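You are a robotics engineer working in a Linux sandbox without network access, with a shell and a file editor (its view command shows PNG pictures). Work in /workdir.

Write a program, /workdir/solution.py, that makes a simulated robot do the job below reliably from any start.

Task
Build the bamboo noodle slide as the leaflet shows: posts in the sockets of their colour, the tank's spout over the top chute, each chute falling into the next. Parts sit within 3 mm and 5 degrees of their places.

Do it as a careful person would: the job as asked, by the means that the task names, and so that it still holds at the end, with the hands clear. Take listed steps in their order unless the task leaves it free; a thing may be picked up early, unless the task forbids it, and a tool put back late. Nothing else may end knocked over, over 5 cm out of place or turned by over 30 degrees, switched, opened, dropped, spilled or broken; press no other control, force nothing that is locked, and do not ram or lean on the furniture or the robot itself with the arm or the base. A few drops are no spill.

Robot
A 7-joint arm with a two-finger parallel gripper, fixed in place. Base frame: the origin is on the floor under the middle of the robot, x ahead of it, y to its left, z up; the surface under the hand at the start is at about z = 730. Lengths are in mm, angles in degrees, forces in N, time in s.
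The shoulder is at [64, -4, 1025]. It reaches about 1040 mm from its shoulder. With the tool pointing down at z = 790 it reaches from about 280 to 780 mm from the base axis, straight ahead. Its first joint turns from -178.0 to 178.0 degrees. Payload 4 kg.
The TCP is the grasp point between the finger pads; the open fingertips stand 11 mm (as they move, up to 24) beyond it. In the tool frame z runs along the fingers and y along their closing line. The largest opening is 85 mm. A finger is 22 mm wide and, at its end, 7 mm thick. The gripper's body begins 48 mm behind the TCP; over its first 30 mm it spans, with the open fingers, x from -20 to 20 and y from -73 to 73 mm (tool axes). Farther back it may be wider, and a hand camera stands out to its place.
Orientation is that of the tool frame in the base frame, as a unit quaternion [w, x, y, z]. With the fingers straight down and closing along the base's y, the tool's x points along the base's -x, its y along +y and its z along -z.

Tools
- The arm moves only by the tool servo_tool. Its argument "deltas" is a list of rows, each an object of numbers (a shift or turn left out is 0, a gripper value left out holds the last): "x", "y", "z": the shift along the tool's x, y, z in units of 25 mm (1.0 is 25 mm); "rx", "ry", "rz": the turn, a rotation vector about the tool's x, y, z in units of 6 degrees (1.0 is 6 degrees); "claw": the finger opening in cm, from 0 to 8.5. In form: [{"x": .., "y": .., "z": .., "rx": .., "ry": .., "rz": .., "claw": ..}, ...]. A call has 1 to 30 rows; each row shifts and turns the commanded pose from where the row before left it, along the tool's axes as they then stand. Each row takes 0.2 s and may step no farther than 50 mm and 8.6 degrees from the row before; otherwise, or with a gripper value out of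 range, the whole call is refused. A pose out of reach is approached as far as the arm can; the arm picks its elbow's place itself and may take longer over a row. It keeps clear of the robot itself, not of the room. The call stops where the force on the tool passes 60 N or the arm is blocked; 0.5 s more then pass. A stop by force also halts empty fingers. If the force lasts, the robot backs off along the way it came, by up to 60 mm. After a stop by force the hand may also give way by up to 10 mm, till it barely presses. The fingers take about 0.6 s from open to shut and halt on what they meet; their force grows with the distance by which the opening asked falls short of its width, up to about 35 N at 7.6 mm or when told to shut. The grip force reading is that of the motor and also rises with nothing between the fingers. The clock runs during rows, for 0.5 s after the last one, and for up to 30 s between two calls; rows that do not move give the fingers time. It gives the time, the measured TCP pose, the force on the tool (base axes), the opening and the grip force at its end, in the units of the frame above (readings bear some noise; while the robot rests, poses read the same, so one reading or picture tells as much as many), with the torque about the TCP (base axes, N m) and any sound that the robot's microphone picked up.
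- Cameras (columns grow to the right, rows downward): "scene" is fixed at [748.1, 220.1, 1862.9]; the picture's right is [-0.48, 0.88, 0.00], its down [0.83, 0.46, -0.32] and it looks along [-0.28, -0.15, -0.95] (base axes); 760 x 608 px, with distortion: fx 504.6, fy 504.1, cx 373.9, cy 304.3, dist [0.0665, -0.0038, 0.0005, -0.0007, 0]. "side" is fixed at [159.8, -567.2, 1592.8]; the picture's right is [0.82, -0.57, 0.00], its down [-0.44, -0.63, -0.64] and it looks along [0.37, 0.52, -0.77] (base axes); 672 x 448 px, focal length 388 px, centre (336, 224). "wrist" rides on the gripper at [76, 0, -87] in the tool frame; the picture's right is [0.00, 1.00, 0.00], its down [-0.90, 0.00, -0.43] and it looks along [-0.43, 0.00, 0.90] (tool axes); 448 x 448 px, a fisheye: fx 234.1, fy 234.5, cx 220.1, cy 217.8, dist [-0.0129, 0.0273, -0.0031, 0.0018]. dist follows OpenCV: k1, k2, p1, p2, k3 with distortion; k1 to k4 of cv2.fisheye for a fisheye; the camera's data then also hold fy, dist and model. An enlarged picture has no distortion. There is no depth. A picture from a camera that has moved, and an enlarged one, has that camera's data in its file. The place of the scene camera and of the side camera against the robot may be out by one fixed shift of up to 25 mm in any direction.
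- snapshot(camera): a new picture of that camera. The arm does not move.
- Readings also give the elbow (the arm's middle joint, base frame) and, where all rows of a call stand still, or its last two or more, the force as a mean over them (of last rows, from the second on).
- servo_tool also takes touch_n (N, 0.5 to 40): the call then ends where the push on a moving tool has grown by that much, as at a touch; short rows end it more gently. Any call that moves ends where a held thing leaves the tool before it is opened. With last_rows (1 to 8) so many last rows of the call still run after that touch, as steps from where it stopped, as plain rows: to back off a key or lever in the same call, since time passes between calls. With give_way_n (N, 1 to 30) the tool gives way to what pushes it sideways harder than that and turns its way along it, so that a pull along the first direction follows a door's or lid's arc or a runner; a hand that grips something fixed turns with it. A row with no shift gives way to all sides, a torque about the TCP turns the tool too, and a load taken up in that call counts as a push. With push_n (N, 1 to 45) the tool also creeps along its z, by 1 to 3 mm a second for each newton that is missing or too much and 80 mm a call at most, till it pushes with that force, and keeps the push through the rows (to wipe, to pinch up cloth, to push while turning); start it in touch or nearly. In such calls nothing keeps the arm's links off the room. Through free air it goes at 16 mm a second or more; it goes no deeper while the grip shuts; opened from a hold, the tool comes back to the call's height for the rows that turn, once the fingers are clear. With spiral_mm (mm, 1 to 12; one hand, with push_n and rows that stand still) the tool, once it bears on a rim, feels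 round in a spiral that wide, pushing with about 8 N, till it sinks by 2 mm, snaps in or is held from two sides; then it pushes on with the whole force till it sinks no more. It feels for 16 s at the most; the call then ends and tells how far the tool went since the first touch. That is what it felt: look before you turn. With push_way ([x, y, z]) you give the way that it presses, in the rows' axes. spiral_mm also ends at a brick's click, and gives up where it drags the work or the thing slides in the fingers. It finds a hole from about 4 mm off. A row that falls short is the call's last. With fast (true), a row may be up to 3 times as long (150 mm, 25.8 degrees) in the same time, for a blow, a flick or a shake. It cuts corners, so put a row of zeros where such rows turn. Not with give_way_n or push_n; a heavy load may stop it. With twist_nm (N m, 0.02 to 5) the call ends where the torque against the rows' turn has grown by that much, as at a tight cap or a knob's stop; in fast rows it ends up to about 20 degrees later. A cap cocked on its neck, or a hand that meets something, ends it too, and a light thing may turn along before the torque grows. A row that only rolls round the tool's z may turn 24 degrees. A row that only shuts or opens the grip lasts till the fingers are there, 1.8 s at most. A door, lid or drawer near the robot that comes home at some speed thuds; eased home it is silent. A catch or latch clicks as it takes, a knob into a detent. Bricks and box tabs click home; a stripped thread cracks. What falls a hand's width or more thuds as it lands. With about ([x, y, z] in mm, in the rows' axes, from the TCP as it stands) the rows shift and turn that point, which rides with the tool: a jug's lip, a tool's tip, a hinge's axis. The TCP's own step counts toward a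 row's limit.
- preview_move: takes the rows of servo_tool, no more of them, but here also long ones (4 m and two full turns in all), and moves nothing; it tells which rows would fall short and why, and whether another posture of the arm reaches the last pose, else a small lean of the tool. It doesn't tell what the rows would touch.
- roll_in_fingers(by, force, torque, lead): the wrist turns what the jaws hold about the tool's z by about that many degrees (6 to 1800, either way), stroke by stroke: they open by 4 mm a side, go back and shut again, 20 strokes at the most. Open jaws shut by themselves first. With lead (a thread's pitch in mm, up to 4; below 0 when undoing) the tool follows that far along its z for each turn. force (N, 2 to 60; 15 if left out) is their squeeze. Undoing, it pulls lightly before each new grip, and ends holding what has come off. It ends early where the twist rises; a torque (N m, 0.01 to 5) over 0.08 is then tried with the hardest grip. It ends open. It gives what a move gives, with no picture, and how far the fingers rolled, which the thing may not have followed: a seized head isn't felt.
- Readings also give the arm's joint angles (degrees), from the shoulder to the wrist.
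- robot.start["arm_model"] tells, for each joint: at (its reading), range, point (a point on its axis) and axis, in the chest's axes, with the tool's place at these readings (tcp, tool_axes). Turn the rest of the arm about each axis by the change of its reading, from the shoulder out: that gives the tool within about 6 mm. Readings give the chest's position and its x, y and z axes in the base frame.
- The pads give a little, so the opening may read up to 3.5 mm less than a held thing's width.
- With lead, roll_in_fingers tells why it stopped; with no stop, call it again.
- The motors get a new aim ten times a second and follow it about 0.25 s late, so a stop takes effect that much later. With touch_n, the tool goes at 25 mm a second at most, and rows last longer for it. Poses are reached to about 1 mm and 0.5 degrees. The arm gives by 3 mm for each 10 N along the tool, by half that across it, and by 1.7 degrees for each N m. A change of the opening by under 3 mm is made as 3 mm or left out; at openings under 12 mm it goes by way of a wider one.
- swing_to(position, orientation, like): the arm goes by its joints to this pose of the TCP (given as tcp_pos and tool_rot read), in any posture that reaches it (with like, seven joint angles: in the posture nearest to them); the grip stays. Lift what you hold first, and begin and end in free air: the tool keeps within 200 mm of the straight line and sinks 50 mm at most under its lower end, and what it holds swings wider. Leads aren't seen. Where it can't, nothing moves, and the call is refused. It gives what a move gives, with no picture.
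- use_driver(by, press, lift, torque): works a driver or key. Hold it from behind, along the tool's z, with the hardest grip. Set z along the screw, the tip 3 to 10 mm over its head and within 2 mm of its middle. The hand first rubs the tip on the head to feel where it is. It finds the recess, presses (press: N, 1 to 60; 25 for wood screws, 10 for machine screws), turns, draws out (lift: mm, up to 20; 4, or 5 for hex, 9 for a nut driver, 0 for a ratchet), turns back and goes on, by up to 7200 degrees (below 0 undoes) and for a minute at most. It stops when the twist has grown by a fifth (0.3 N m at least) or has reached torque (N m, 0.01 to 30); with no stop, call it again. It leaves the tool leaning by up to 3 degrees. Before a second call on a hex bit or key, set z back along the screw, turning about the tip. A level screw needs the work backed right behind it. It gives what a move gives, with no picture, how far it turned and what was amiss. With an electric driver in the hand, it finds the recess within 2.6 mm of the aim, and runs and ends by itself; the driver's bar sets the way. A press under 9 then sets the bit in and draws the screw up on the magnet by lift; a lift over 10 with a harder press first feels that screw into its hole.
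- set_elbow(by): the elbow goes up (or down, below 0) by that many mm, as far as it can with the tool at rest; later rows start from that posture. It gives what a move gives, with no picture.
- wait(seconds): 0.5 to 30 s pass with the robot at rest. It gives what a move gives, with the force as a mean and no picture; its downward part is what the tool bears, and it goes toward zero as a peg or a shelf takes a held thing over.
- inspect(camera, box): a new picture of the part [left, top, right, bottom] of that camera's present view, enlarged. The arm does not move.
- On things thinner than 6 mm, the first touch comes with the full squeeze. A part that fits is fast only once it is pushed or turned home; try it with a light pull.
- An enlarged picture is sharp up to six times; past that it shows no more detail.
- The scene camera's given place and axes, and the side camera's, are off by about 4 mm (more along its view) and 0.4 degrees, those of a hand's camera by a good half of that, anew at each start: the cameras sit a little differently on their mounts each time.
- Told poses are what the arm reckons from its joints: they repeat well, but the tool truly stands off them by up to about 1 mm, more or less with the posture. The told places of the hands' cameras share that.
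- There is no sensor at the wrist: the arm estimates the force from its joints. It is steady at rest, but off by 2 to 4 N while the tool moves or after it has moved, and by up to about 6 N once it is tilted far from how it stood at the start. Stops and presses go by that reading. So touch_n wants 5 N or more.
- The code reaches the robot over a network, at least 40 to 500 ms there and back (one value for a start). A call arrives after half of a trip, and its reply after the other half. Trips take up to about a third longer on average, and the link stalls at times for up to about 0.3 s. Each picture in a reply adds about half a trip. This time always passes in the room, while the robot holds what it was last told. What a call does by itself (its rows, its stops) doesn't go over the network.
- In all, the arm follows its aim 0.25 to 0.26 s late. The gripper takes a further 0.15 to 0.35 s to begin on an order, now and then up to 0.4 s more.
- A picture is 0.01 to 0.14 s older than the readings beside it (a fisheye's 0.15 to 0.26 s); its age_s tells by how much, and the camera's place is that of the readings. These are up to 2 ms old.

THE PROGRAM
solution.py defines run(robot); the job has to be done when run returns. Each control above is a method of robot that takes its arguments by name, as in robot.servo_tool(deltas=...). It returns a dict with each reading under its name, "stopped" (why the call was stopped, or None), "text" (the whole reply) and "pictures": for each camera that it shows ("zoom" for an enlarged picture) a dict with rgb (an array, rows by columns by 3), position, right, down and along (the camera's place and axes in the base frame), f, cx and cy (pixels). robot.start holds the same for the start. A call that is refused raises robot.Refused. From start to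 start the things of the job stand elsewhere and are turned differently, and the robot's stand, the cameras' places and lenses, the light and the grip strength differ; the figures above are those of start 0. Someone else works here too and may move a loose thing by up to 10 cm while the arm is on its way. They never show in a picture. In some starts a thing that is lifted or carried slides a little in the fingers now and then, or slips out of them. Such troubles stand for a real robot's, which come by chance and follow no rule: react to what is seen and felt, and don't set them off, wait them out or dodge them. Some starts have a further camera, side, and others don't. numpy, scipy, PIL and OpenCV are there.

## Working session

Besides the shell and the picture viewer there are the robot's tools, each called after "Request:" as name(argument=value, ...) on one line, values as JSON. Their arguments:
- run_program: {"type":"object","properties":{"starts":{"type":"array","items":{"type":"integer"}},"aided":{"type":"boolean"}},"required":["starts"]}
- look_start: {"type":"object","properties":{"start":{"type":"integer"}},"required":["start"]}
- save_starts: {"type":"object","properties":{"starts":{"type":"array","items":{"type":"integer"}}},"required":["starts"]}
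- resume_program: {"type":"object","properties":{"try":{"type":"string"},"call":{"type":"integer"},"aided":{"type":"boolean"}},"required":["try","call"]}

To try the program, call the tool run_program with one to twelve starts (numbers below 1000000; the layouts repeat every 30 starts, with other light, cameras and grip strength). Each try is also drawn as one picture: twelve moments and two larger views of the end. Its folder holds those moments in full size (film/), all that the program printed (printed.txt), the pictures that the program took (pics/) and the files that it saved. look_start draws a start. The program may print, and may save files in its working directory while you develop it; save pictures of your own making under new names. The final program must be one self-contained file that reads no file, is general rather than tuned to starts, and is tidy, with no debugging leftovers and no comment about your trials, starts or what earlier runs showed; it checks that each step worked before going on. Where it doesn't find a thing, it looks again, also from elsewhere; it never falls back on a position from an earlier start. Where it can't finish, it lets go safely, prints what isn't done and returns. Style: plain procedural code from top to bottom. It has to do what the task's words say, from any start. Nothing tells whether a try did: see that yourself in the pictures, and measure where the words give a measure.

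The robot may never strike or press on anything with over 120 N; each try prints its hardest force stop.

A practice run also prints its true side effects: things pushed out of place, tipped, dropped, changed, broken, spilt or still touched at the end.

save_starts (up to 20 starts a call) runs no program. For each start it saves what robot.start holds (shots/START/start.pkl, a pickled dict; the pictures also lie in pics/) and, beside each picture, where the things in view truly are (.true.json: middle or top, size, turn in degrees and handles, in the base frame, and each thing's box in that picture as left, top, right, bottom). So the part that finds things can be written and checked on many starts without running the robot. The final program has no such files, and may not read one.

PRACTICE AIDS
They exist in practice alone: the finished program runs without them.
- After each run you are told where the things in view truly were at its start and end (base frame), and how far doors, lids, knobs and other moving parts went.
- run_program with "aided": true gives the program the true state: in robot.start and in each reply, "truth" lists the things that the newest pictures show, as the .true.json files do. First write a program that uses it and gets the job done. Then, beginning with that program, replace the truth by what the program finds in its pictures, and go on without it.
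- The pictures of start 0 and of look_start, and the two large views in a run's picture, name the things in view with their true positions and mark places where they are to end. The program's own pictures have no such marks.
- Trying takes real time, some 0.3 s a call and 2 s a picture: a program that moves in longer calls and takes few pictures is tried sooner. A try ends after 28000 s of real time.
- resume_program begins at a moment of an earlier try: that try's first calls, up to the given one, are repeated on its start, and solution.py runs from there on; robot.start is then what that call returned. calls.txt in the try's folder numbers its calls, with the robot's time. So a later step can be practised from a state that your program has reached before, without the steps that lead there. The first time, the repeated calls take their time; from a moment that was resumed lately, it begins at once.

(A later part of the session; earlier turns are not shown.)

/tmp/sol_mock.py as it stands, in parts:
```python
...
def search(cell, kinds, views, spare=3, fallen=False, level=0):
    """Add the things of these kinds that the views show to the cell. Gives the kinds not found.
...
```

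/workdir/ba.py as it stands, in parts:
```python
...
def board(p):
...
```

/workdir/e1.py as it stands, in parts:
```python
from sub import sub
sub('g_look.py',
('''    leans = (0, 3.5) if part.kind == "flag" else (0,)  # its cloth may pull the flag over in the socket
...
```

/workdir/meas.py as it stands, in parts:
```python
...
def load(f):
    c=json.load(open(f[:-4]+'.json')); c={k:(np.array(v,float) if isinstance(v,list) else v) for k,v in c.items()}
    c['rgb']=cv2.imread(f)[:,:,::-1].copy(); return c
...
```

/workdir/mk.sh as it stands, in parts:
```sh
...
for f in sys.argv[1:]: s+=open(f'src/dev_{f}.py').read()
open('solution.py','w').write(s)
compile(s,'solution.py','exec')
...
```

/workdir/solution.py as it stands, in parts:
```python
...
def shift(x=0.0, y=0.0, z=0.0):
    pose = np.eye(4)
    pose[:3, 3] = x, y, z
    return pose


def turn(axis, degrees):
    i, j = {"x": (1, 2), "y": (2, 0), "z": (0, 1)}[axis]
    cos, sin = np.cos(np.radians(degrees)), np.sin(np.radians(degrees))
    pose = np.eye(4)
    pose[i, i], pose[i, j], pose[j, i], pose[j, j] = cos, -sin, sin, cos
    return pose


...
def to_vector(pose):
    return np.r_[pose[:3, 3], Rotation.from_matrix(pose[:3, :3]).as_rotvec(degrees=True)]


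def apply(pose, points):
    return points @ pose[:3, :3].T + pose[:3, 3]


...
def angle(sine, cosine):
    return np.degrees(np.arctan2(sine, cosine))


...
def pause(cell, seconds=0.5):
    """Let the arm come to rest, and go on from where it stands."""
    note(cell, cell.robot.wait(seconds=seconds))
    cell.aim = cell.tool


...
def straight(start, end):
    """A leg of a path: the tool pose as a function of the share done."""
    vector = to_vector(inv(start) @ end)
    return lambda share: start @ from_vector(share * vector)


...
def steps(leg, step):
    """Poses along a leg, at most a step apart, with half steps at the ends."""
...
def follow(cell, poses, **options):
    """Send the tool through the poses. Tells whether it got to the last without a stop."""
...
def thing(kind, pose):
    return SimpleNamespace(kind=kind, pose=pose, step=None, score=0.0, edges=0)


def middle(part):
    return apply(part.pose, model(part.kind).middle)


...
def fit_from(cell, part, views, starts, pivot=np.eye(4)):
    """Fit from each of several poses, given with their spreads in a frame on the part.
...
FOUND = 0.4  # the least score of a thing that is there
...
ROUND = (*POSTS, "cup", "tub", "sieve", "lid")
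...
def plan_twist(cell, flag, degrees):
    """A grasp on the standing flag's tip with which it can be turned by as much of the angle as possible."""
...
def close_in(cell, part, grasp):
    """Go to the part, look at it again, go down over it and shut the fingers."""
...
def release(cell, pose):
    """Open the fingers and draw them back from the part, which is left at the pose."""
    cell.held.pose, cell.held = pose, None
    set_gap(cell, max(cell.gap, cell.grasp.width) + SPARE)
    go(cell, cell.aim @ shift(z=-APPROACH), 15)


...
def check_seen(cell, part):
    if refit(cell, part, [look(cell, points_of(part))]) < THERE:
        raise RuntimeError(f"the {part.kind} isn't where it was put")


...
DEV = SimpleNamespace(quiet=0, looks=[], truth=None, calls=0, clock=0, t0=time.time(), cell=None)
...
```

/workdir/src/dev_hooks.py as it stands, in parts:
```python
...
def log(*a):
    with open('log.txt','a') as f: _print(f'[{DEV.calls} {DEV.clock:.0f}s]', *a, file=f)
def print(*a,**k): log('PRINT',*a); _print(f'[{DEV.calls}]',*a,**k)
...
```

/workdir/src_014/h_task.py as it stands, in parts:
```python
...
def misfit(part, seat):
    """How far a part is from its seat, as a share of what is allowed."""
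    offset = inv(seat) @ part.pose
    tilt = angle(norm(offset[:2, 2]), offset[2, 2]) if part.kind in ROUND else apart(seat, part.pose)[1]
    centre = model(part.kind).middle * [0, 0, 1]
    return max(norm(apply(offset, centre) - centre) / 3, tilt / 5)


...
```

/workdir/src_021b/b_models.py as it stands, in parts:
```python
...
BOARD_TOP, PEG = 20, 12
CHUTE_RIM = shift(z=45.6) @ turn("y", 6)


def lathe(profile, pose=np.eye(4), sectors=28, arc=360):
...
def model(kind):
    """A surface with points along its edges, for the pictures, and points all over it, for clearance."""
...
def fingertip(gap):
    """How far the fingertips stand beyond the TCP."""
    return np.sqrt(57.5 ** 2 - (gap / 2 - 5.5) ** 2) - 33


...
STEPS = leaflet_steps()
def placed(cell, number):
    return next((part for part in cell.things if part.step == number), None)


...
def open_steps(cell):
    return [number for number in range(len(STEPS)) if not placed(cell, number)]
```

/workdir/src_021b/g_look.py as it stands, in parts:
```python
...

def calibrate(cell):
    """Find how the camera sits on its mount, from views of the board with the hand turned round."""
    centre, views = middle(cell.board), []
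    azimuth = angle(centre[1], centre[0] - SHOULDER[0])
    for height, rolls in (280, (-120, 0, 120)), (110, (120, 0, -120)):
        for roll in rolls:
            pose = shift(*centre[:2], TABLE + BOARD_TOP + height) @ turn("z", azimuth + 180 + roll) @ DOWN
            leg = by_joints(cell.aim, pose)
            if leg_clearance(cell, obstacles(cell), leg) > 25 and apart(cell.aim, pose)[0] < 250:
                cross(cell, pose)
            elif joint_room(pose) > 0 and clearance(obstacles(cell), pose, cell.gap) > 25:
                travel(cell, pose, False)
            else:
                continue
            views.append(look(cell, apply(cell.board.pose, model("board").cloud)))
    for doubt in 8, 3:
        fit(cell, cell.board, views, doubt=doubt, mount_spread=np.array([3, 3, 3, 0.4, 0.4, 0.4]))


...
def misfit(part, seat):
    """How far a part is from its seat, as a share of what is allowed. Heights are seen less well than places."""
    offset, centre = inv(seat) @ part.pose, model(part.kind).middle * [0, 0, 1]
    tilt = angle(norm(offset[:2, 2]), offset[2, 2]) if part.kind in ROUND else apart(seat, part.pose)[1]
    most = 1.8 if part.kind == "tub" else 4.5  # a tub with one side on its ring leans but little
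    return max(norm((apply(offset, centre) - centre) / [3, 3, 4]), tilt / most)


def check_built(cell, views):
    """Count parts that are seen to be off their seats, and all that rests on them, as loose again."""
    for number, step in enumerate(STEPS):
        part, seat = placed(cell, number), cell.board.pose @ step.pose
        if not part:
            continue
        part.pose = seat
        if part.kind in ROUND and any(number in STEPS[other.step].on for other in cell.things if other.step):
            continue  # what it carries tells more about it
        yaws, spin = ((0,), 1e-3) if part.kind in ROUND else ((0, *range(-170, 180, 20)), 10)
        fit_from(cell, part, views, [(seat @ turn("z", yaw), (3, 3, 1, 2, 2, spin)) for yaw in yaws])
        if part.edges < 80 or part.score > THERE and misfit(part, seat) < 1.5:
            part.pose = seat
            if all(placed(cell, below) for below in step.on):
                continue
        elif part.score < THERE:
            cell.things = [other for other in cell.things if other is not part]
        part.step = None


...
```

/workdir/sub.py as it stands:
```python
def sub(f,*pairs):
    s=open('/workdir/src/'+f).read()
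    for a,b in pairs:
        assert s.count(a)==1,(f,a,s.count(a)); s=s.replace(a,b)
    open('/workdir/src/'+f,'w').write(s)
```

```bash
cd /workdir && cat > t_sup.py <<'E'
import re,glob,sys,collections,numpy as np
np.set_printoptions(precision=2,suppress=True,linewidth=200)
D=collections.defaultdict(list)
for f in sorted(glob.glob('runs/02[012]_start*/log.txt')):
    L=open(f).read().splitlines(); run=f.split('/')[1]; last=None
    surv={l.split()[0] for l in L if ' mount ' in l or 'search missing' in l}
    for l in L:
        k=re.search(r'fit (\w+) ([\d.]+) n(\d+) d \[(.*?)\] at \[(.*?)\]',l); c=l.split()[0] if l.startswith('[') else None
        if not k or c in surv: continue
        if k[1]=='board': last=c
        elif c==last and int(k[3])>40: D[k[1]].append((np.hypot(*np.array(k[4].split(),float)[:2]),run,c,k[2],k[3],k[4]))
for k,v in D.items():
    print(k,len(v),np.percentile([x[0] for x in v],[50,90,100]))
    for x in sorted(v)[-2:]: print('    ',x)
E
python t_sup.py; awk '/STEP 16/{f=1} f' runs/02[12]_start*/log.txt | grep -A1 "lowered" | grep "fits flag" | cut -c1-120
```

```text
flag 123 [0.75 1.52 2.87]
     (np.float64(2.5176576415390555), '020_start17', '[1706', '0.77', '62', ' 1.75  1.81 -0.   -0.   -0.    0.43')
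     (np.float64(2.874456470360962), '020_start4', '[1206', '0.67', '58', ' 2.2   1.85 -0.   -0.   -0.    0.72')
sieve 76 [0.74 1.59 2.74]
     (np.float64(2.595149321330085), '021_start14', '[111', '0.69', '144', ' 0.62  2.52  0.   -0.   -0.   -0.  ')
     (np.float64(2.736950858163149), '020_start4', '[164', '0.75', '183', ' 1.97  1.9   0.   -0.    0.    0.  ')
lid 33 [0.58 1.18 3.31]
     (np.float64(1.3934489585198304), '021_start14', '[371', '0.68', '134', ' 1.01  0.96 -0.   -0.    0.   -0.  ')
     (np.float64(3.3145286241032825), '020_start16', '[1615', '0.71', '89', ' 0.9  -3.19  0.   -0.   -0.    0.  ')
tub 65 [0.63 1.08 1.42]
     (np.float64(1.400142849854971), '021_start1', '[127', '0.81', '226', '-0.02 -1.4   0.   -0.    0.   -0.  ')
     (np.float64(1.4212670403551897), '021_start46', '[151', '0.78', '58', '-0.9  1.1  0.  -0.   0.  -0. ')
red 111 [0.57 1.08 1.68]
     (np.float64(1.5559562975867927), '020_start4', '[199', '0.59', '155', '-1.47 -0.51  0.    0.   -0.   -0.  ')
     (np.float64(1.6838646026328838), '021_start5', '[146', '0.74', '75', ' 1.23 -1.15 -0.   -0.   -0.   -0.  ')
yellow 152 [0.63 1.12 1.99]
     (np.float64(1.6288953311984167), '021_start1', '[143', '0.71', '187', ' 1.43 -0.78 -0.    0.    0.    0.  ')
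     (np.float64(1.9925109786397666), '021_start7', '[316', '0.67', '92', ' 1.85 -0.74 -0.    0.    0.   -0.  ')
chute 222 [0.72 1.55 4.33]
     (np.float64(2.9501525384291574), '020_start16', '[1248', '0.83', '180', '-0.03 -2.95  0.   -0.   -0.   -0.3 ')
     (np.float64(4.325390155812537), '020_start16', '[793', '0.63', '202', '-3.99 -1.67  0.    0.   -0.    0.6 ')
blue 182 [0.62 1.22 3.59]
     (np.float64(2.840281676172277), '021_start1', '[679', '0.59', '174', ' 2.84 -0.04 -0.   -0.   -0.   -0.  ')
     (np.float64(3.5943566879206634), '020_start5', '[1062', '0.57', '98', '-1.25  3.37 -0.   -0.    0.   -0.  ')
white 97 [0.59 1.21 3.17]
     (np.float64(2.137849386650051), '020_start4', '[199', '0.54', '217', '-2.02 -0.7  -0.   -0.    0.   -0.  ')
     (np.float64(3.16697016089511), '020_start14', '[1056', '0.55', '192', ' 3.16 -0.21 -0.   -0.    0.   -0.  ')
leaflet 80 [ 1.93  6.33 12.61]
     (np.float64(10.256670999890755), '021_start7', '[703', '0.57', '310', '-8.67  5.48 -0.    0.   -0.    0.02')
     (np.float64(12.606157225736952), '020_start4', '[1366', '0.74', '126', '12.44  2.04  0.    0.   -0.    0.85')
tank 30 [0.92 1.51 1.79]
     (np.float64(1.708156901458411), '022_start67', '[1011', '0.38', '196', '-1.47  0.87 -0.31  0.01 -0.04  0.25')
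     (np.float64(1.7901117283566408), '022_start30', '[674', '0.46', '181', ' 1.66 -0.67 -0.4   0.04  0.12  0.25')
cup 2 [0.5  0.82 0.9 ]
     (np.float64(0.1004987562112089), '020_start18', '[403', '0.74', '70', '-0.1   0.01 -0.   -0.    0.   -2.4 ')
     (np.float64(0.8981091247727082), '020_start18', '[366', '0.77', '114', ' 0.71  0.55 -0.    0.   -0.   -0.04')
[944 1550s]    fits flag 0.70 n46 d [ 0.71  0.48  0.61 -0.66 -0.37 -1.14] at [483.6  310.82 750.91]
[742 1336s]    fits flag 0.71 n46 d [ 2.74  1.24 -0.24 -1.93  1.12 -1.08] at [484.39 159.33 750.44]
[762 1344s]    fits flag 0.65 n51 d [ 3.49  2.19  0.46 -2.31  1.22 -1.36] at [482.71 260.15 750.36]
[717 1193s]    fits flag 0.58 n48 d [ 2.93  2.27 -0.01 -2.41  1.64 -0.79] at [541.57 111.01 750.45]
[730 1460s]    fits flag 0.68 n50 d [ 1.92 -0.36  0.25 -0.87  1.12 -1.25] at [484.1  309.42 750.75]
[657 1064s]    fits flag 0.71 n46 d [ 0.78 -0.63  0.54 -0.27  0.21 -0.81] at [568.98 208.84 750.42]
[782 1377s]    fits flag 0.67 n48 d [ 1.02  3.5  -0.67 -2.29  0.99 -2.  ] at [518.75 117.6  749.26]
[700 1102s]    fits flag 0.73 n48 d [ 1.39 -0.6   0.76 -0.1   0.1  -0.76] at [533.12 224.55 750.37]
[745 1217s]    fits flag 0.75 n49 d [ 1.72  3.68 -0.25 -2.58 -0.6  -3.03] at [502.83 307.93 750.38]
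[883 1706s]    fits flag 0.71 n52 d [ 2.28  1.53  0.42 -1.49  1.7  -0.09] at [570.36 228.41 750.58]
[661 1229s]    fits flag 0.73 n55 d [ 2.32 -0.89  0.53 -0.15  1.18 -0.59] at [570.16 236.85 750.25]
[718 1264s]    fits flag 0.31 n48 d [ 4.57  1.23 -0.48 -0.49  1.86 -0.24] at [656.21   5.15 748.25]
[718 1278s]    fits flag 0.67 n48 d [ 2.25 -0.2  -0.22 -0.78  1.3  -0.71] at [451.52 183.53 750.23]
[670 1094s]    fits flag 0.63 n47 d [ 1.12 -0.35  0.59 -0.58  0.57 -0.65] at [483.2  260.88 750.31]
[698 1188s]    fits flag 0.63 n46 d [ 0.96 -0.85  0.32 -0.24  0.39 -1.38] at [516.33 221.65 750.19]
[663 1215s]    fits flag 0.72 n52 d [ 3.41  1.42  0.2  -1.85  1.71 -1.3 ] at [491.92  85.36 750.45]
[962 1623s]    fits flag 0.74 n46 d [ 1.91  0.43  0.39 -0.48  0.32 -0.97] at [535.22 310.28 750.57]
[664 1223s]    fits flag 0.66 n46 d [ 1.93  0.18 -0.18 -0.85  1.25 -0.57] at [483.44 209.34 750.25]
[696 1196s]    fits flag 0.68 n47 d [ 0.05 -0.2   0.58  0.5   0.51 -1.55] at [575.15 -96.43 750.4 ]
[971 1492s]    fits flag 0.72 n51 d [ 2.55  1.39  0.38 -1.9   1.14 -2.45] at [482.87 310.08 750.57]
[718 1204s]    fits flag 0.63 n48 d [ 3.47 -0.63 -0.91 -0.24  2.47 -0.97] at [655.    -0.48 750.89]
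[758 1262s]    fits flag 0.69 n48 d [ 0.42  0.38  0.32 -0.81  0.66 -1.51] at [654.87   2.59 750.45]
[667 1054s]    fits flag 0.70 n48 d [ 0.9   0.39  0.52 -0.68  0.29 -0.6 ] at [483.86 259.03 750.28]
```

```bash
cd /workdir && python - <<'E'
from sub import sub
sub('g_look.py',
('''def calibrate(cell):
    """Find how the camera sits on its mount, from views of the board with the hand turned round."""
    centre, views = middle(cell.board), []
''','''def calibrate(cell, far_views):
    """Find how the camera sits on its mount, from far views of the board and near ones with the hand turned round."""
    centre, views = middle(cell.board), list(far_views)
'''),
("        calibrate(cell)\n","        calibrate(cell, views)\n"),
('''    offset, centre = inv(seat) @ part.pose, model(part.kind).middle * [0, 0, 1]
''','''    offset = inv(seat) @ part.pose
    centre = IN_SOCKET if part.kind == "flag" else model(part.kind).middle * [0, 0, 1]
'''),
('''def check_built(cell, views):
''','''def fit_on_seat(cell, part, seat, views):
    yaws, spin = ((0,), 1e-3) if part.kind in ROUND else ((0, *range(-170, 180, 20)), 3)
    return fit_from(cell, part, views, [(seat @ turn("z", yaw), (3, 3, 1, 2, 2, spin)) for yaw in yaws])


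def missing_kinds(cell):
    missing = ["board", "leaflet"] + [step.kind for step in STEPS]
    for part in cell.things:
        missing.remove(part.kind)
    return missing


def search_seats(cell, views):
    """Look on the free seats for missing parts, since one that slips out over its seat may land on it."""
    for number in open_steps(cell):
        step = STEPS[number]
        part = thing(step.kind, cell.board.pose @ step.pose)
        if step.kind in missing_kinds(cell) and all(placed(cell, below) for below in step.on):
            seen = fit_on_seat(cell, part, part.pose, views) > FOUND and part.edges > 80
            if seen and all(norm(middle(other) - middle(part)) > 20 for other in cell.things if other.kind == step.kind):
                cell.things.append(part)


def check_built(cell, views):
'''),
('''        yaws, spin = ((0,), 1e-3) if part.kind in ROUND else ((0, *range(-170, 180, 20)), 10)
        fit_from(cell, part, views, [(seat @ turn("z", yaw), (3, 3, 1, 2, 2, spin)) for yaw in yaws])
''','''        fit_on_seat(cell, part, seat, views)
'''),
('''            check_built(cell, views)
            missing = ["board", "leaflet"] + [step.kind for step in STEPS]
            for part in cell.things:
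                missing.remove(part.kind)
            missing = search(cell, missing, views, fallen=cell.table is not None)
''','''            search_seats(cell, views)
            check_built(cell, views)
            missing = search(cell, missing_kinds(cell), views, fallen=cell.table is not None)
'''))
sub('b_models.py',("CHUTE_RIM = shift(z=45.6) @ turn(\"y\", 6)\n","CHUTE_RIM = shift(z=45.6) @ turn(\"y\", 6)\nIN_SOCKET = np.array([0, 0, 12.0])  # the point of the flag's pole that stays in place as it leans\n"))
E
cat > src/dev_flag.py <<'E'

def build(cell, unsure):
    st = STATE
    cell.things = [thing(k, np.array(P)) for k, P, n in st['things']]
    for p, (k, P, n) in zip(cell.things, st['things']): p.step = n
    cell.board = next(p for p in cell.things if p.kind == 'board'); cell.mount = np.array(st['mount']); cell.table = np.array(st['table'])
    cell.robot.start = dict(cell.robot.start, pictures=cell.robot.snapshot(camera='wrist')['pictures'])
    pause(cell)
    flag = next(p for p in cell.things if p.kind == 'flag'); goal = cell.board.pose @ STEPS[-1].pose
    rng = np.random.default_rng(SEED)
    combos = COMBOS[:]; rng.shuffle(combos)
    for lift, tilt, tip, press, back in combos:
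        for _ in range(4):
            try:
                offset = inv(flag.pose) @ goal
                degrees = angle(offset[1, 0], offset[0, 0]) + rng.choice([0, 0, 15, -15, 30])
                grasp, stroke = plan_twist(cell, flag, degrees)
                close_in(cell, flag, grasp)
                before = flag.pose
                yaw = angle(flag.pose[1, 0], flag.pose[0, 0])
                turned = shift(*apply(flag.pose, IN_SOCKET) - IN_SOCKET) @ turn('z', yaw + stroke)
                propped = lambda tilt, tip: turned @ shift(tip, 0, 160) @ turn('y', -tilt) @ shift(z=-160)
                poses = [shift(z=lift) @ turned, shift(z=lift) @ propped(tilt, tip), shift(z=-press) @ propped(tilt, tip)] + [shift(z=-press) @ propped(0.5, 0)] * back
                for pose in poses:
                    leg = straight(cell.aim @ cell.grip, pose)
                    follow(cell, steps(lambda share: leg(share) @ inv(cell.grip), 10))
                f = DEV.force
                release(cell, turned); check_seen(cell, flag)
                v = to_vector(inv(turned) @ flag.pose); g = inv(turned @ grasp.pose) @ turned
                log('TRIAL', lift, tilt, tip, press, back, 'stroke', round(stroke), 'spin', round(angle(grasp.pose[1, 1], grasp.pose[0, 1])), 'gz', round(grasp.pose[2, 3] + fingertip(12) * grasp.pose[2, 2]), 'lean', round(norm(v[3:5]), 2), v, 'F', f)
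                break
            except RuntimeError as e:
                log('TRIALFAIL', e)
                if cell.held: release(cell, flag.pose)
                check_seen(cell, flag)
E
cat > mkflag.py <<'E'
import pickle,sys,os
st=pickle.load(open(sys.argv[1],'rb'))
os.system('./mk.sh hooks flag')
open('solution.py','a').write('STATE='+repr(dict(things=[(k,P.tolist(),n) for k,P,n in st['things']],mount=st['mount'].tolist(),table=st['extra']['table'].tolist()))+'\nSEED=%s\nCOMBOS=%s\n'%(sys.argv[2],sys.argv[3]))
E
python mkflag.py runs/022_start41/state_696.pkl 0 '[(0,3.5,-2,0,0)]*6+[(l,t,x,p,b) for l in (0,1.5) for t,x in ((3.5,-2),(2,0),(3.5,0)) for p in (1.5,3) for b in (0,1)]*2'; tail -3 solution.py | cut -c1-200
```

```text
STATE={'things': [('board', [[0.03800995907624986, -0.9992773604013653, 5.493543519997185e-07, 594.2812347000312], [0.9992773604010362, 0.038009959076764445, 9.588277597360871e-07, 34.00938528335678],
SEED=0
COMBOS=[(0,3.5,-2,0,0)]*6+[(l,t,x,p,b) for l in (0,1.5) for t,x in ((3.5,-2),(2,0),(3.5,0)) for p in (1.5,3) for b in (0,1)]*2
```

Request:
resume_program(try="022_start41", call=696)

```text
start 41: the program ran to its end; ended at 2256 s after 846 calls; force stops 0; side effects: none; picture: runs/023_start41/film.png
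truly, at the start (base frame, mm): noodle slide board middle [596.0, 33.0, 752.0], turned 88.0 degrees; short bamboo post middle [394.0, 190.0, 758.0], turned 145.0 degrees; short bamboo post middle [581.0, 326.0, 758.0], turned -93.0 degrees; medium bamboo post middle [458.0, 242.0, 784.0], turned 55.0 degrees; medium bamboo post middle [454.0, 334.0, 784.0], turned -41.0 degrees; long bamboo post middle [357.0, 534.0, 808.0], turned -139.0 degrees; long bamboo post middle [403.0, 80.0, 808.0], turned 25.0 degrees; tank bamboo post middle [378.0, 258.0, 836.0], turned 28.0 degrees; bamboo chute middle [523.0, 346.0, 758.0], turned -90.0 degrees; bamboo chute middle [683.0, 433.0, 758.0], turned -179.0 degrees; bamboo chute middle [754.0, 351.0, 758.0], turned -173.0 degrees; bamboo water tank middle [420.0, -418.0, 760.0], turned -153.0 degrees; tank lid middle [388.0, -96.0, 744.0], turned -33.0 degrees; catch tub middle [419.0, -250.0, 751.0], turned -67.0 degrees; bamboo sieve middle [553.0, -213.0, 746.0], turned -178.0 degrees; dipping cup middle [755.0, -421.0, 754.0], turned 40.0 degrees
truly, at the end (base frame, mm): noodle slide board middle [596.0, 33.0, 752.0], turned 88.0 degrees; short bamboo post middle [676.0, 32.0, 778.0], turned -38.0 degrees; short bamboo post middle [681.0, 131.0, 778.0], turned -77.0 degrees; medium bamboo post middle [626.0, 157.0, 803.0], turned 28.0 degrees; medium bamboo post middle [527.0, 161.0, 803.0], turned -70.0 degrees; long bamboo post middle [496.0, 2.0, 828.0], turned 126.0 degrees; long bamboo post middle [501.0, 102.0, 828.0], turned 97.0 degrees; tank bamboo post middle [493.0, -90.0, 856.0], turned -24.0 degrees; bamboo chute middle [575.0, 159.0, 873.0], turned -2.0 degrees; bamboo chute middle [499.0, 51.0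, 923.0], turned 88.0 degrees; bamboo chute middle [679.0, 82.0, 823.0], turned -93.0 degrees; bamboo water tank middle [493.0, -74.0, 980.0], turned 88.0 degrees; tank lid middle [492.0, -91.0, 1017.0], turned -22.0 degrees; catch tub middle [668.0, -49.0, 771.0], turned -23.0 degrees; bamboo sieve middle [669.0, -49.0, 781.0], turned -151.0 degrees; dipping cup middle [585.0, 73.0, 774.0], turned -115.0 degrees
```

```bash
cd /workdir; grep -E "TRIAL" runs/023_start41/log.txt | cut -d' ' -f3- | sort | cut -c1-160
```

```text
TRIAL 0 2 0 1.5 0 stroke -15 spin -105 gz 149 lean 0.43 [ 0.21  0.39 -0.15  0.12  0.41  0.02] F [-0.8 -2.   2.1]
TRIAL 0 2 0 1.5 0 stroke 29 spin -105 gz 149 lean 1.23 [-0.26 -0.26 -0.28  0.    1.23 -0.07] F [-0.6 -2.   3.1]
TRIAL 0 2 0 1.5 1 stroke -30 spin -105 gz 149 lean 0.71 [-0.01  0.13  0.05 -0.08  0.7   0.28] F [ 1.  -3.5  2.3]
TRIAL 0 2 0 1.5 1 stroke 77 spin -75 gz 149 lean 1.58 [-0.43 -0.99 -0.57 -0.63  1.45  0.03] F [ 0.4 -2.4  3.3]
TRIAL 0 2 0 3 0 stroke 0 spin -105 gz 149 lean 0.66 [ 0.22  0.06  0.15 -0.26  0.6  -0.23] F [ 0.  -1.7  2.5]
TRIAL 0 2 0 3 0 stroke 16 spin -105 gz 149 lean 0.49 [-0.25  0.3   0.12 -0.01  0.49  0.28] F [-1.  -2.6  5.2]
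TRIAL 0 2 0 3 1 stroke -16 spin -105 gz 149 lean 0.51 [ 0.58 -0.44 -0.28 -0.09  0.5  -0.68] F [ 0.5 -1.   4.3]
TRIAL 0 2 0 3 1 stroke -31 spin -105 gz 149 lean 0.91 [-0.07 -0.36 -0.08 -0.13  0.9  -0.12] F [ 1.1 -1.3  2.7]
TRIAL 0 3.5 -2 0 0 stroke -15 spin -105 gz 149 lean 2.0 [-0.01 -0.16 -0.12 -0.07  1.99  0.87] F [-0.1 -1.9  0.3]
TRIAL 0 3.5 -2 0 0 stroke -30 spin -105 gz 149 lean 1.88 [-0.11  0.44 -0.07 -0.09  1.88  0.23] F [ 0.  -2.   0.6]
TRIAL 0 3.5 -2 0 0 stroke 15 spin -105 gz 149 lean 2.4 [-0.48 -0.13  0.35 -0.21  2.39  0.43] F [-0.9 -1.3  0.9]
TRIAL 0 3.5 -2 0 0 stroke 15 spin -105 gz 149 lean 2.78 [-0.65 -0.56  0.22 -0.33  2.76  0.62] F [-0.1 -4.   1. ]
TRIAL 0 3.5 -2 0 0 stroke 29 spin -105 gz 149 lean 2.63 [-0.26 -0.54  0.17  0.63  2.55  0.74] F [-0.1 -2.7  0.8]
TRIAL 0 3.5 -2 0 0 stroke 45 spin -105 gz 149 lean 2.19 [-0.39 -0.13 -0.07  0.38  2.16  0.3 ] F [-0.3 -2.3  2.4]
TRIAL 0 3.5 -2 1.5 0 stroke -46 spin -105 gz 149 lean 1.93 [ 0.06  0.64  0.03 -0.11  1.92  0.37] F [-0.3 -2.8  2.2]
TRIAL 0 3.5 -2 1.5 0 stroke 30 spin -105 gz 149 lean 1.72 [-0.07  0.03 -0.09  0.1   1.71  0.21] F [ 1.9 -1.5  3.1]
TRIAL 0 3.5 -2 1.5 1 stroke 15 spin -105 gz 149 lean 2.03 [-0.58  0.16  0.24  0.24  2.02  0.19] F [ 2.1 -2.6  2.7]
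TRIAL 0 3.5 -2 1.5 1 stroke 15 spin -105 gz 149 lean 2.67 [-0.73 -0.72  0.14  0.29  2.65  0.1 ] F [ 0.3 -1.9  2.6]
TRIAL 0 3.5 -2 3 0 stroke -15 spin -105 gz 149 lean 1.7 [ 0.14  0.14  0.07 -0.32  1.67 -0.08] F [0.2 0.4 3.9]
TRIAL 0 3.5 -2 3 0 stroke 29 spin -105 gz 149 lean 1.54 [-0.37 -0.46 -0.21  0.01  1.54  0.37] F [ 0.  -1.7  1.2]
TRIAL 0 3.5 -2 3 1 stroke -30 spin -105 gz 149 lean 0.88 [0.3  0.32 0.01 0.23 0.85 0.63] F [-0.4 -1.2  4.6]
TRIAL 0 3.5 -2 3 1 stroke 15 spin -105 gz 149 lean 0.57 [ 0.13 -0.76 -0.19  0.02  0.57  0.23] F [ 2.  -0.4  4.1]
TRIAL 0 3.5 0 1.5 0 stroke -15 spin -105 gz 149 lean 0.86 [ 0.57  0.13  0.17 -0.02  0.86  0.07] F [ 1.  -2.3 -1.5]
TRIAL 0 3.5 0 1.5 0 stroke -16 spin -105 gz 149 lean 0.31 [ 0.17  0.46 -0.14 -0.08  0.3   0.  ] F [ 0.7 -0.3  3. ]
TRIAL 0 3.5 0 1.5 1 stroke -30 spin -105 gz 149 lean 0.78 [-0.09  0.98 -0.17 -0.01  0.78 -0.04] F [ 0.3 -1.2  3.6]
TRIAL 0 3.5 0 1.5 1 stroke -30 spin -105 gz 149 lean 2.88 [-0.39 -0.17 -0.07 -0.74  2.79  0.27] F [ 0.5 -2.1  2.4]
TRIAL 0 3.5 0 3 0 stroke 0 spin -105 gz 149 lean 0.85 [-0.06  0.08 -0.02  0.14  0.83  1.02] F [-0.7 -0.4  4.5]
TRIAL 0 3.5 0 3 0 stroke 15 spin -105 gz 149 lean 0.96 [-0.15 -0.    0.08  0.23  0.93 -0.  ] F [-1.2 -2.7  5.4]
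TRIAL 0 3.5 0 3 1 stroke 0 spin -105 gz 149 lean 1.25 [-0.28 -0.04  0.1  -0.14  1.24 -0.6 ] F [ 1.1 -2.1  4.7]
TRIAL 0 3.5 0 3 1 stroke 0 spin -105 gz 149 lean 1.38 [-0.32 -0.07  0.02  0.36  1.33  0.32] F [ 2.3 -2.8  4.3]
TRIAL 1.5 2 0 1.5 0 stroke -31 spin -105 gz 149 lean 0.34 [ 0.42  0.18 -0.05 -0.05  0.34  0.31] F [-1.4 -1.6  3.7]
TRIAL 1.5 2 0 1.5 0 stroke 0 spin -105 gz 149 lean 1.44 [-0.06 -0.15  0.06 -0.56  1.33  0.01] F [0.4 0.2 2.1]
TRIAL 1.5 2 0 1.5 1 stroke -15 spin -105 gz 149 lean 2.2 [-0.6   0.44  0.08 -0.12  2.2  -0.04] F [ 0.6 -0.3  3.1]
TRIAL 1.5 2 0 1.5 1 stroke 15 spin -105 gz 149 lean 0.48 [ 0.34 -0.38  0.12  0.03  0.48  0.11] F [-0.8 -2.1  1.5]
TRIAL 1.5 2 0 3 0 stroke 0 spin -105 gz 149 lean 0.59 [ 0.29  0.14 -0.03  0.27  0.53  0.12] F [-1.5 -1.6  5.6]
TRIAL 1.5 2 0 3 0 stroke 45 spin -105 gz 149 lean 0.82 [-0.48 -0.15  0.18  0.3   0.76 -0.  ] F [-1.2 -1.9  5.4]
TRIAL 1.5 2 0 3 1 stroke -45 spin -105 gz 149 lean 0.79 [ 0.11  0.97 -0.35 -0.14  0.78 -0.43] F [ 0.7 -2.9  3. ]
TRIAL 1.5 2 0 3 1 stroke 30 spin -105 gz 149 lean 1.16 [-0.43 -0.3   0.22  0.01  1.16  0.19] F [ 1.  -1.5  5.9]
TRIAL 1.5 3.5 -2 1.5 0 stroke -1 spin -105 gz 149 lean 1.76 [ 0.15  0.64 -0.06  0.1   1.76  1.2 ] F [ 0.7 -2.8  3.1]
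TRIAL 1.5 3.5 -2 1.5 0 stroke 15 spin -105 gz 149 lean 1.98 [ 0.02 -0.15  0.23 -0.25  1.96  0.35] F [ 1.5 -0.6  3.1]
TRIAL 1.5 3.5 -2 1.5 1 stroke -15 spin -105 gz 149 lean 2.83 [-0.43  0.26 -0.02 -0.61  2.76  0.14] F [ 0.  -2.1  2.3]
TRIAL 1.5 3.5 -2 1.5 1 stroke 15 spin -105 gz 149 lean 0.84 [ 0.01 -0.22  0.05 -0.13  0.83 -0.08] F [ 0.5 -0.5  3.4]
TRIAL 1.5 3.5 -2 3 0 stroke 15 spin -105 gz 149 lean 1.62 [ 0.1   0.07 -0.01  0.17  1.62  0.49] F [-1.  -2.8  3.5]
TRIAL 1.5 3.5 -2 3 0 stroke 45 spin -105 gz 149 lean 1.57 [-0.55 -0.05  0.16  0.34  1.53  0.68] F [ 1.3 -1.1  5.8]
TRIAL 1.5 3.5 -2 3 1 stroke -15 spin -105 gz 149 lean 0.66 [-0.02  0.31 -0.38  0.25  0.61 -0.4 ] F [-0.2 -1.2  3.4]
TRIAL 1.5 3.5 -2 3 1 stroke 90 spin 15 gz 156 lean 0.49 [-0.44  0.03 -0.62 -0.04  0.48 -0.08] F [-0.8 -2.   5.4]
TRIAL 1.5 3.5 0 1.5 0 stroke 14 spin -105 gz 149 lean 1.68 [ 0.02  0.09 -0.09  0.58  1.58  0.73] F [-0.7 -3.   3.2]
TRIAL 1.5 3.5 0 1.5 0 stroke 16 spin -105 gz 149 lean 0.6 [-0.02  0.2  -0.3   0.32  0.51  0.61] F [ 0.5 -4.1  2.9]
TRIAL 1.5 3.5 0 1.5 1 stroke -16 spin -105 gz 149 lean 2.41 [-0.41  0.24  0.11 -0.03  2.41  0.76] F [1.8 0.  2.1]
TRIAL 1.5 3.5 0 1.5 1 stroke 45 spin -105 gz 149 lean 2.57 [-1.2  -0.42  0.14  0.24  2.56  0.32] F [0.7 0.  3. ]
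TRIAL 1.5 3.5 0 3 0 stroke -30 spin -105 gz 149 lean 0.52 [0.34 0.29 0.06 0.14 0.5  0.65] F [-1.3 -3.4  4.6]
TRIAL 1.5 3.5 0 3 0 stroke -30 spin -105 gz 149 lean 0.81 [ 0.13  0.5  -0.24  0.12  0.8   0.23] F [-1.4 -3.2  4.4]
TRIAL 1.5 3.5 0 3 1 stroke 0 spin -105 gz 149 lean 0.35 [ 0.18 -0.09  0.07  0.05  0.34  0.18] F [ 0.5 -1.7  5.1]
TRIAL 1.5 3.5 0 3 1 stroke 0 spin -105 gz 149 lean 2.18 [-0.24 -0.66 -0.14 -0.51  2.12  0.14] F [ 1.  -1.1  1.8]
```

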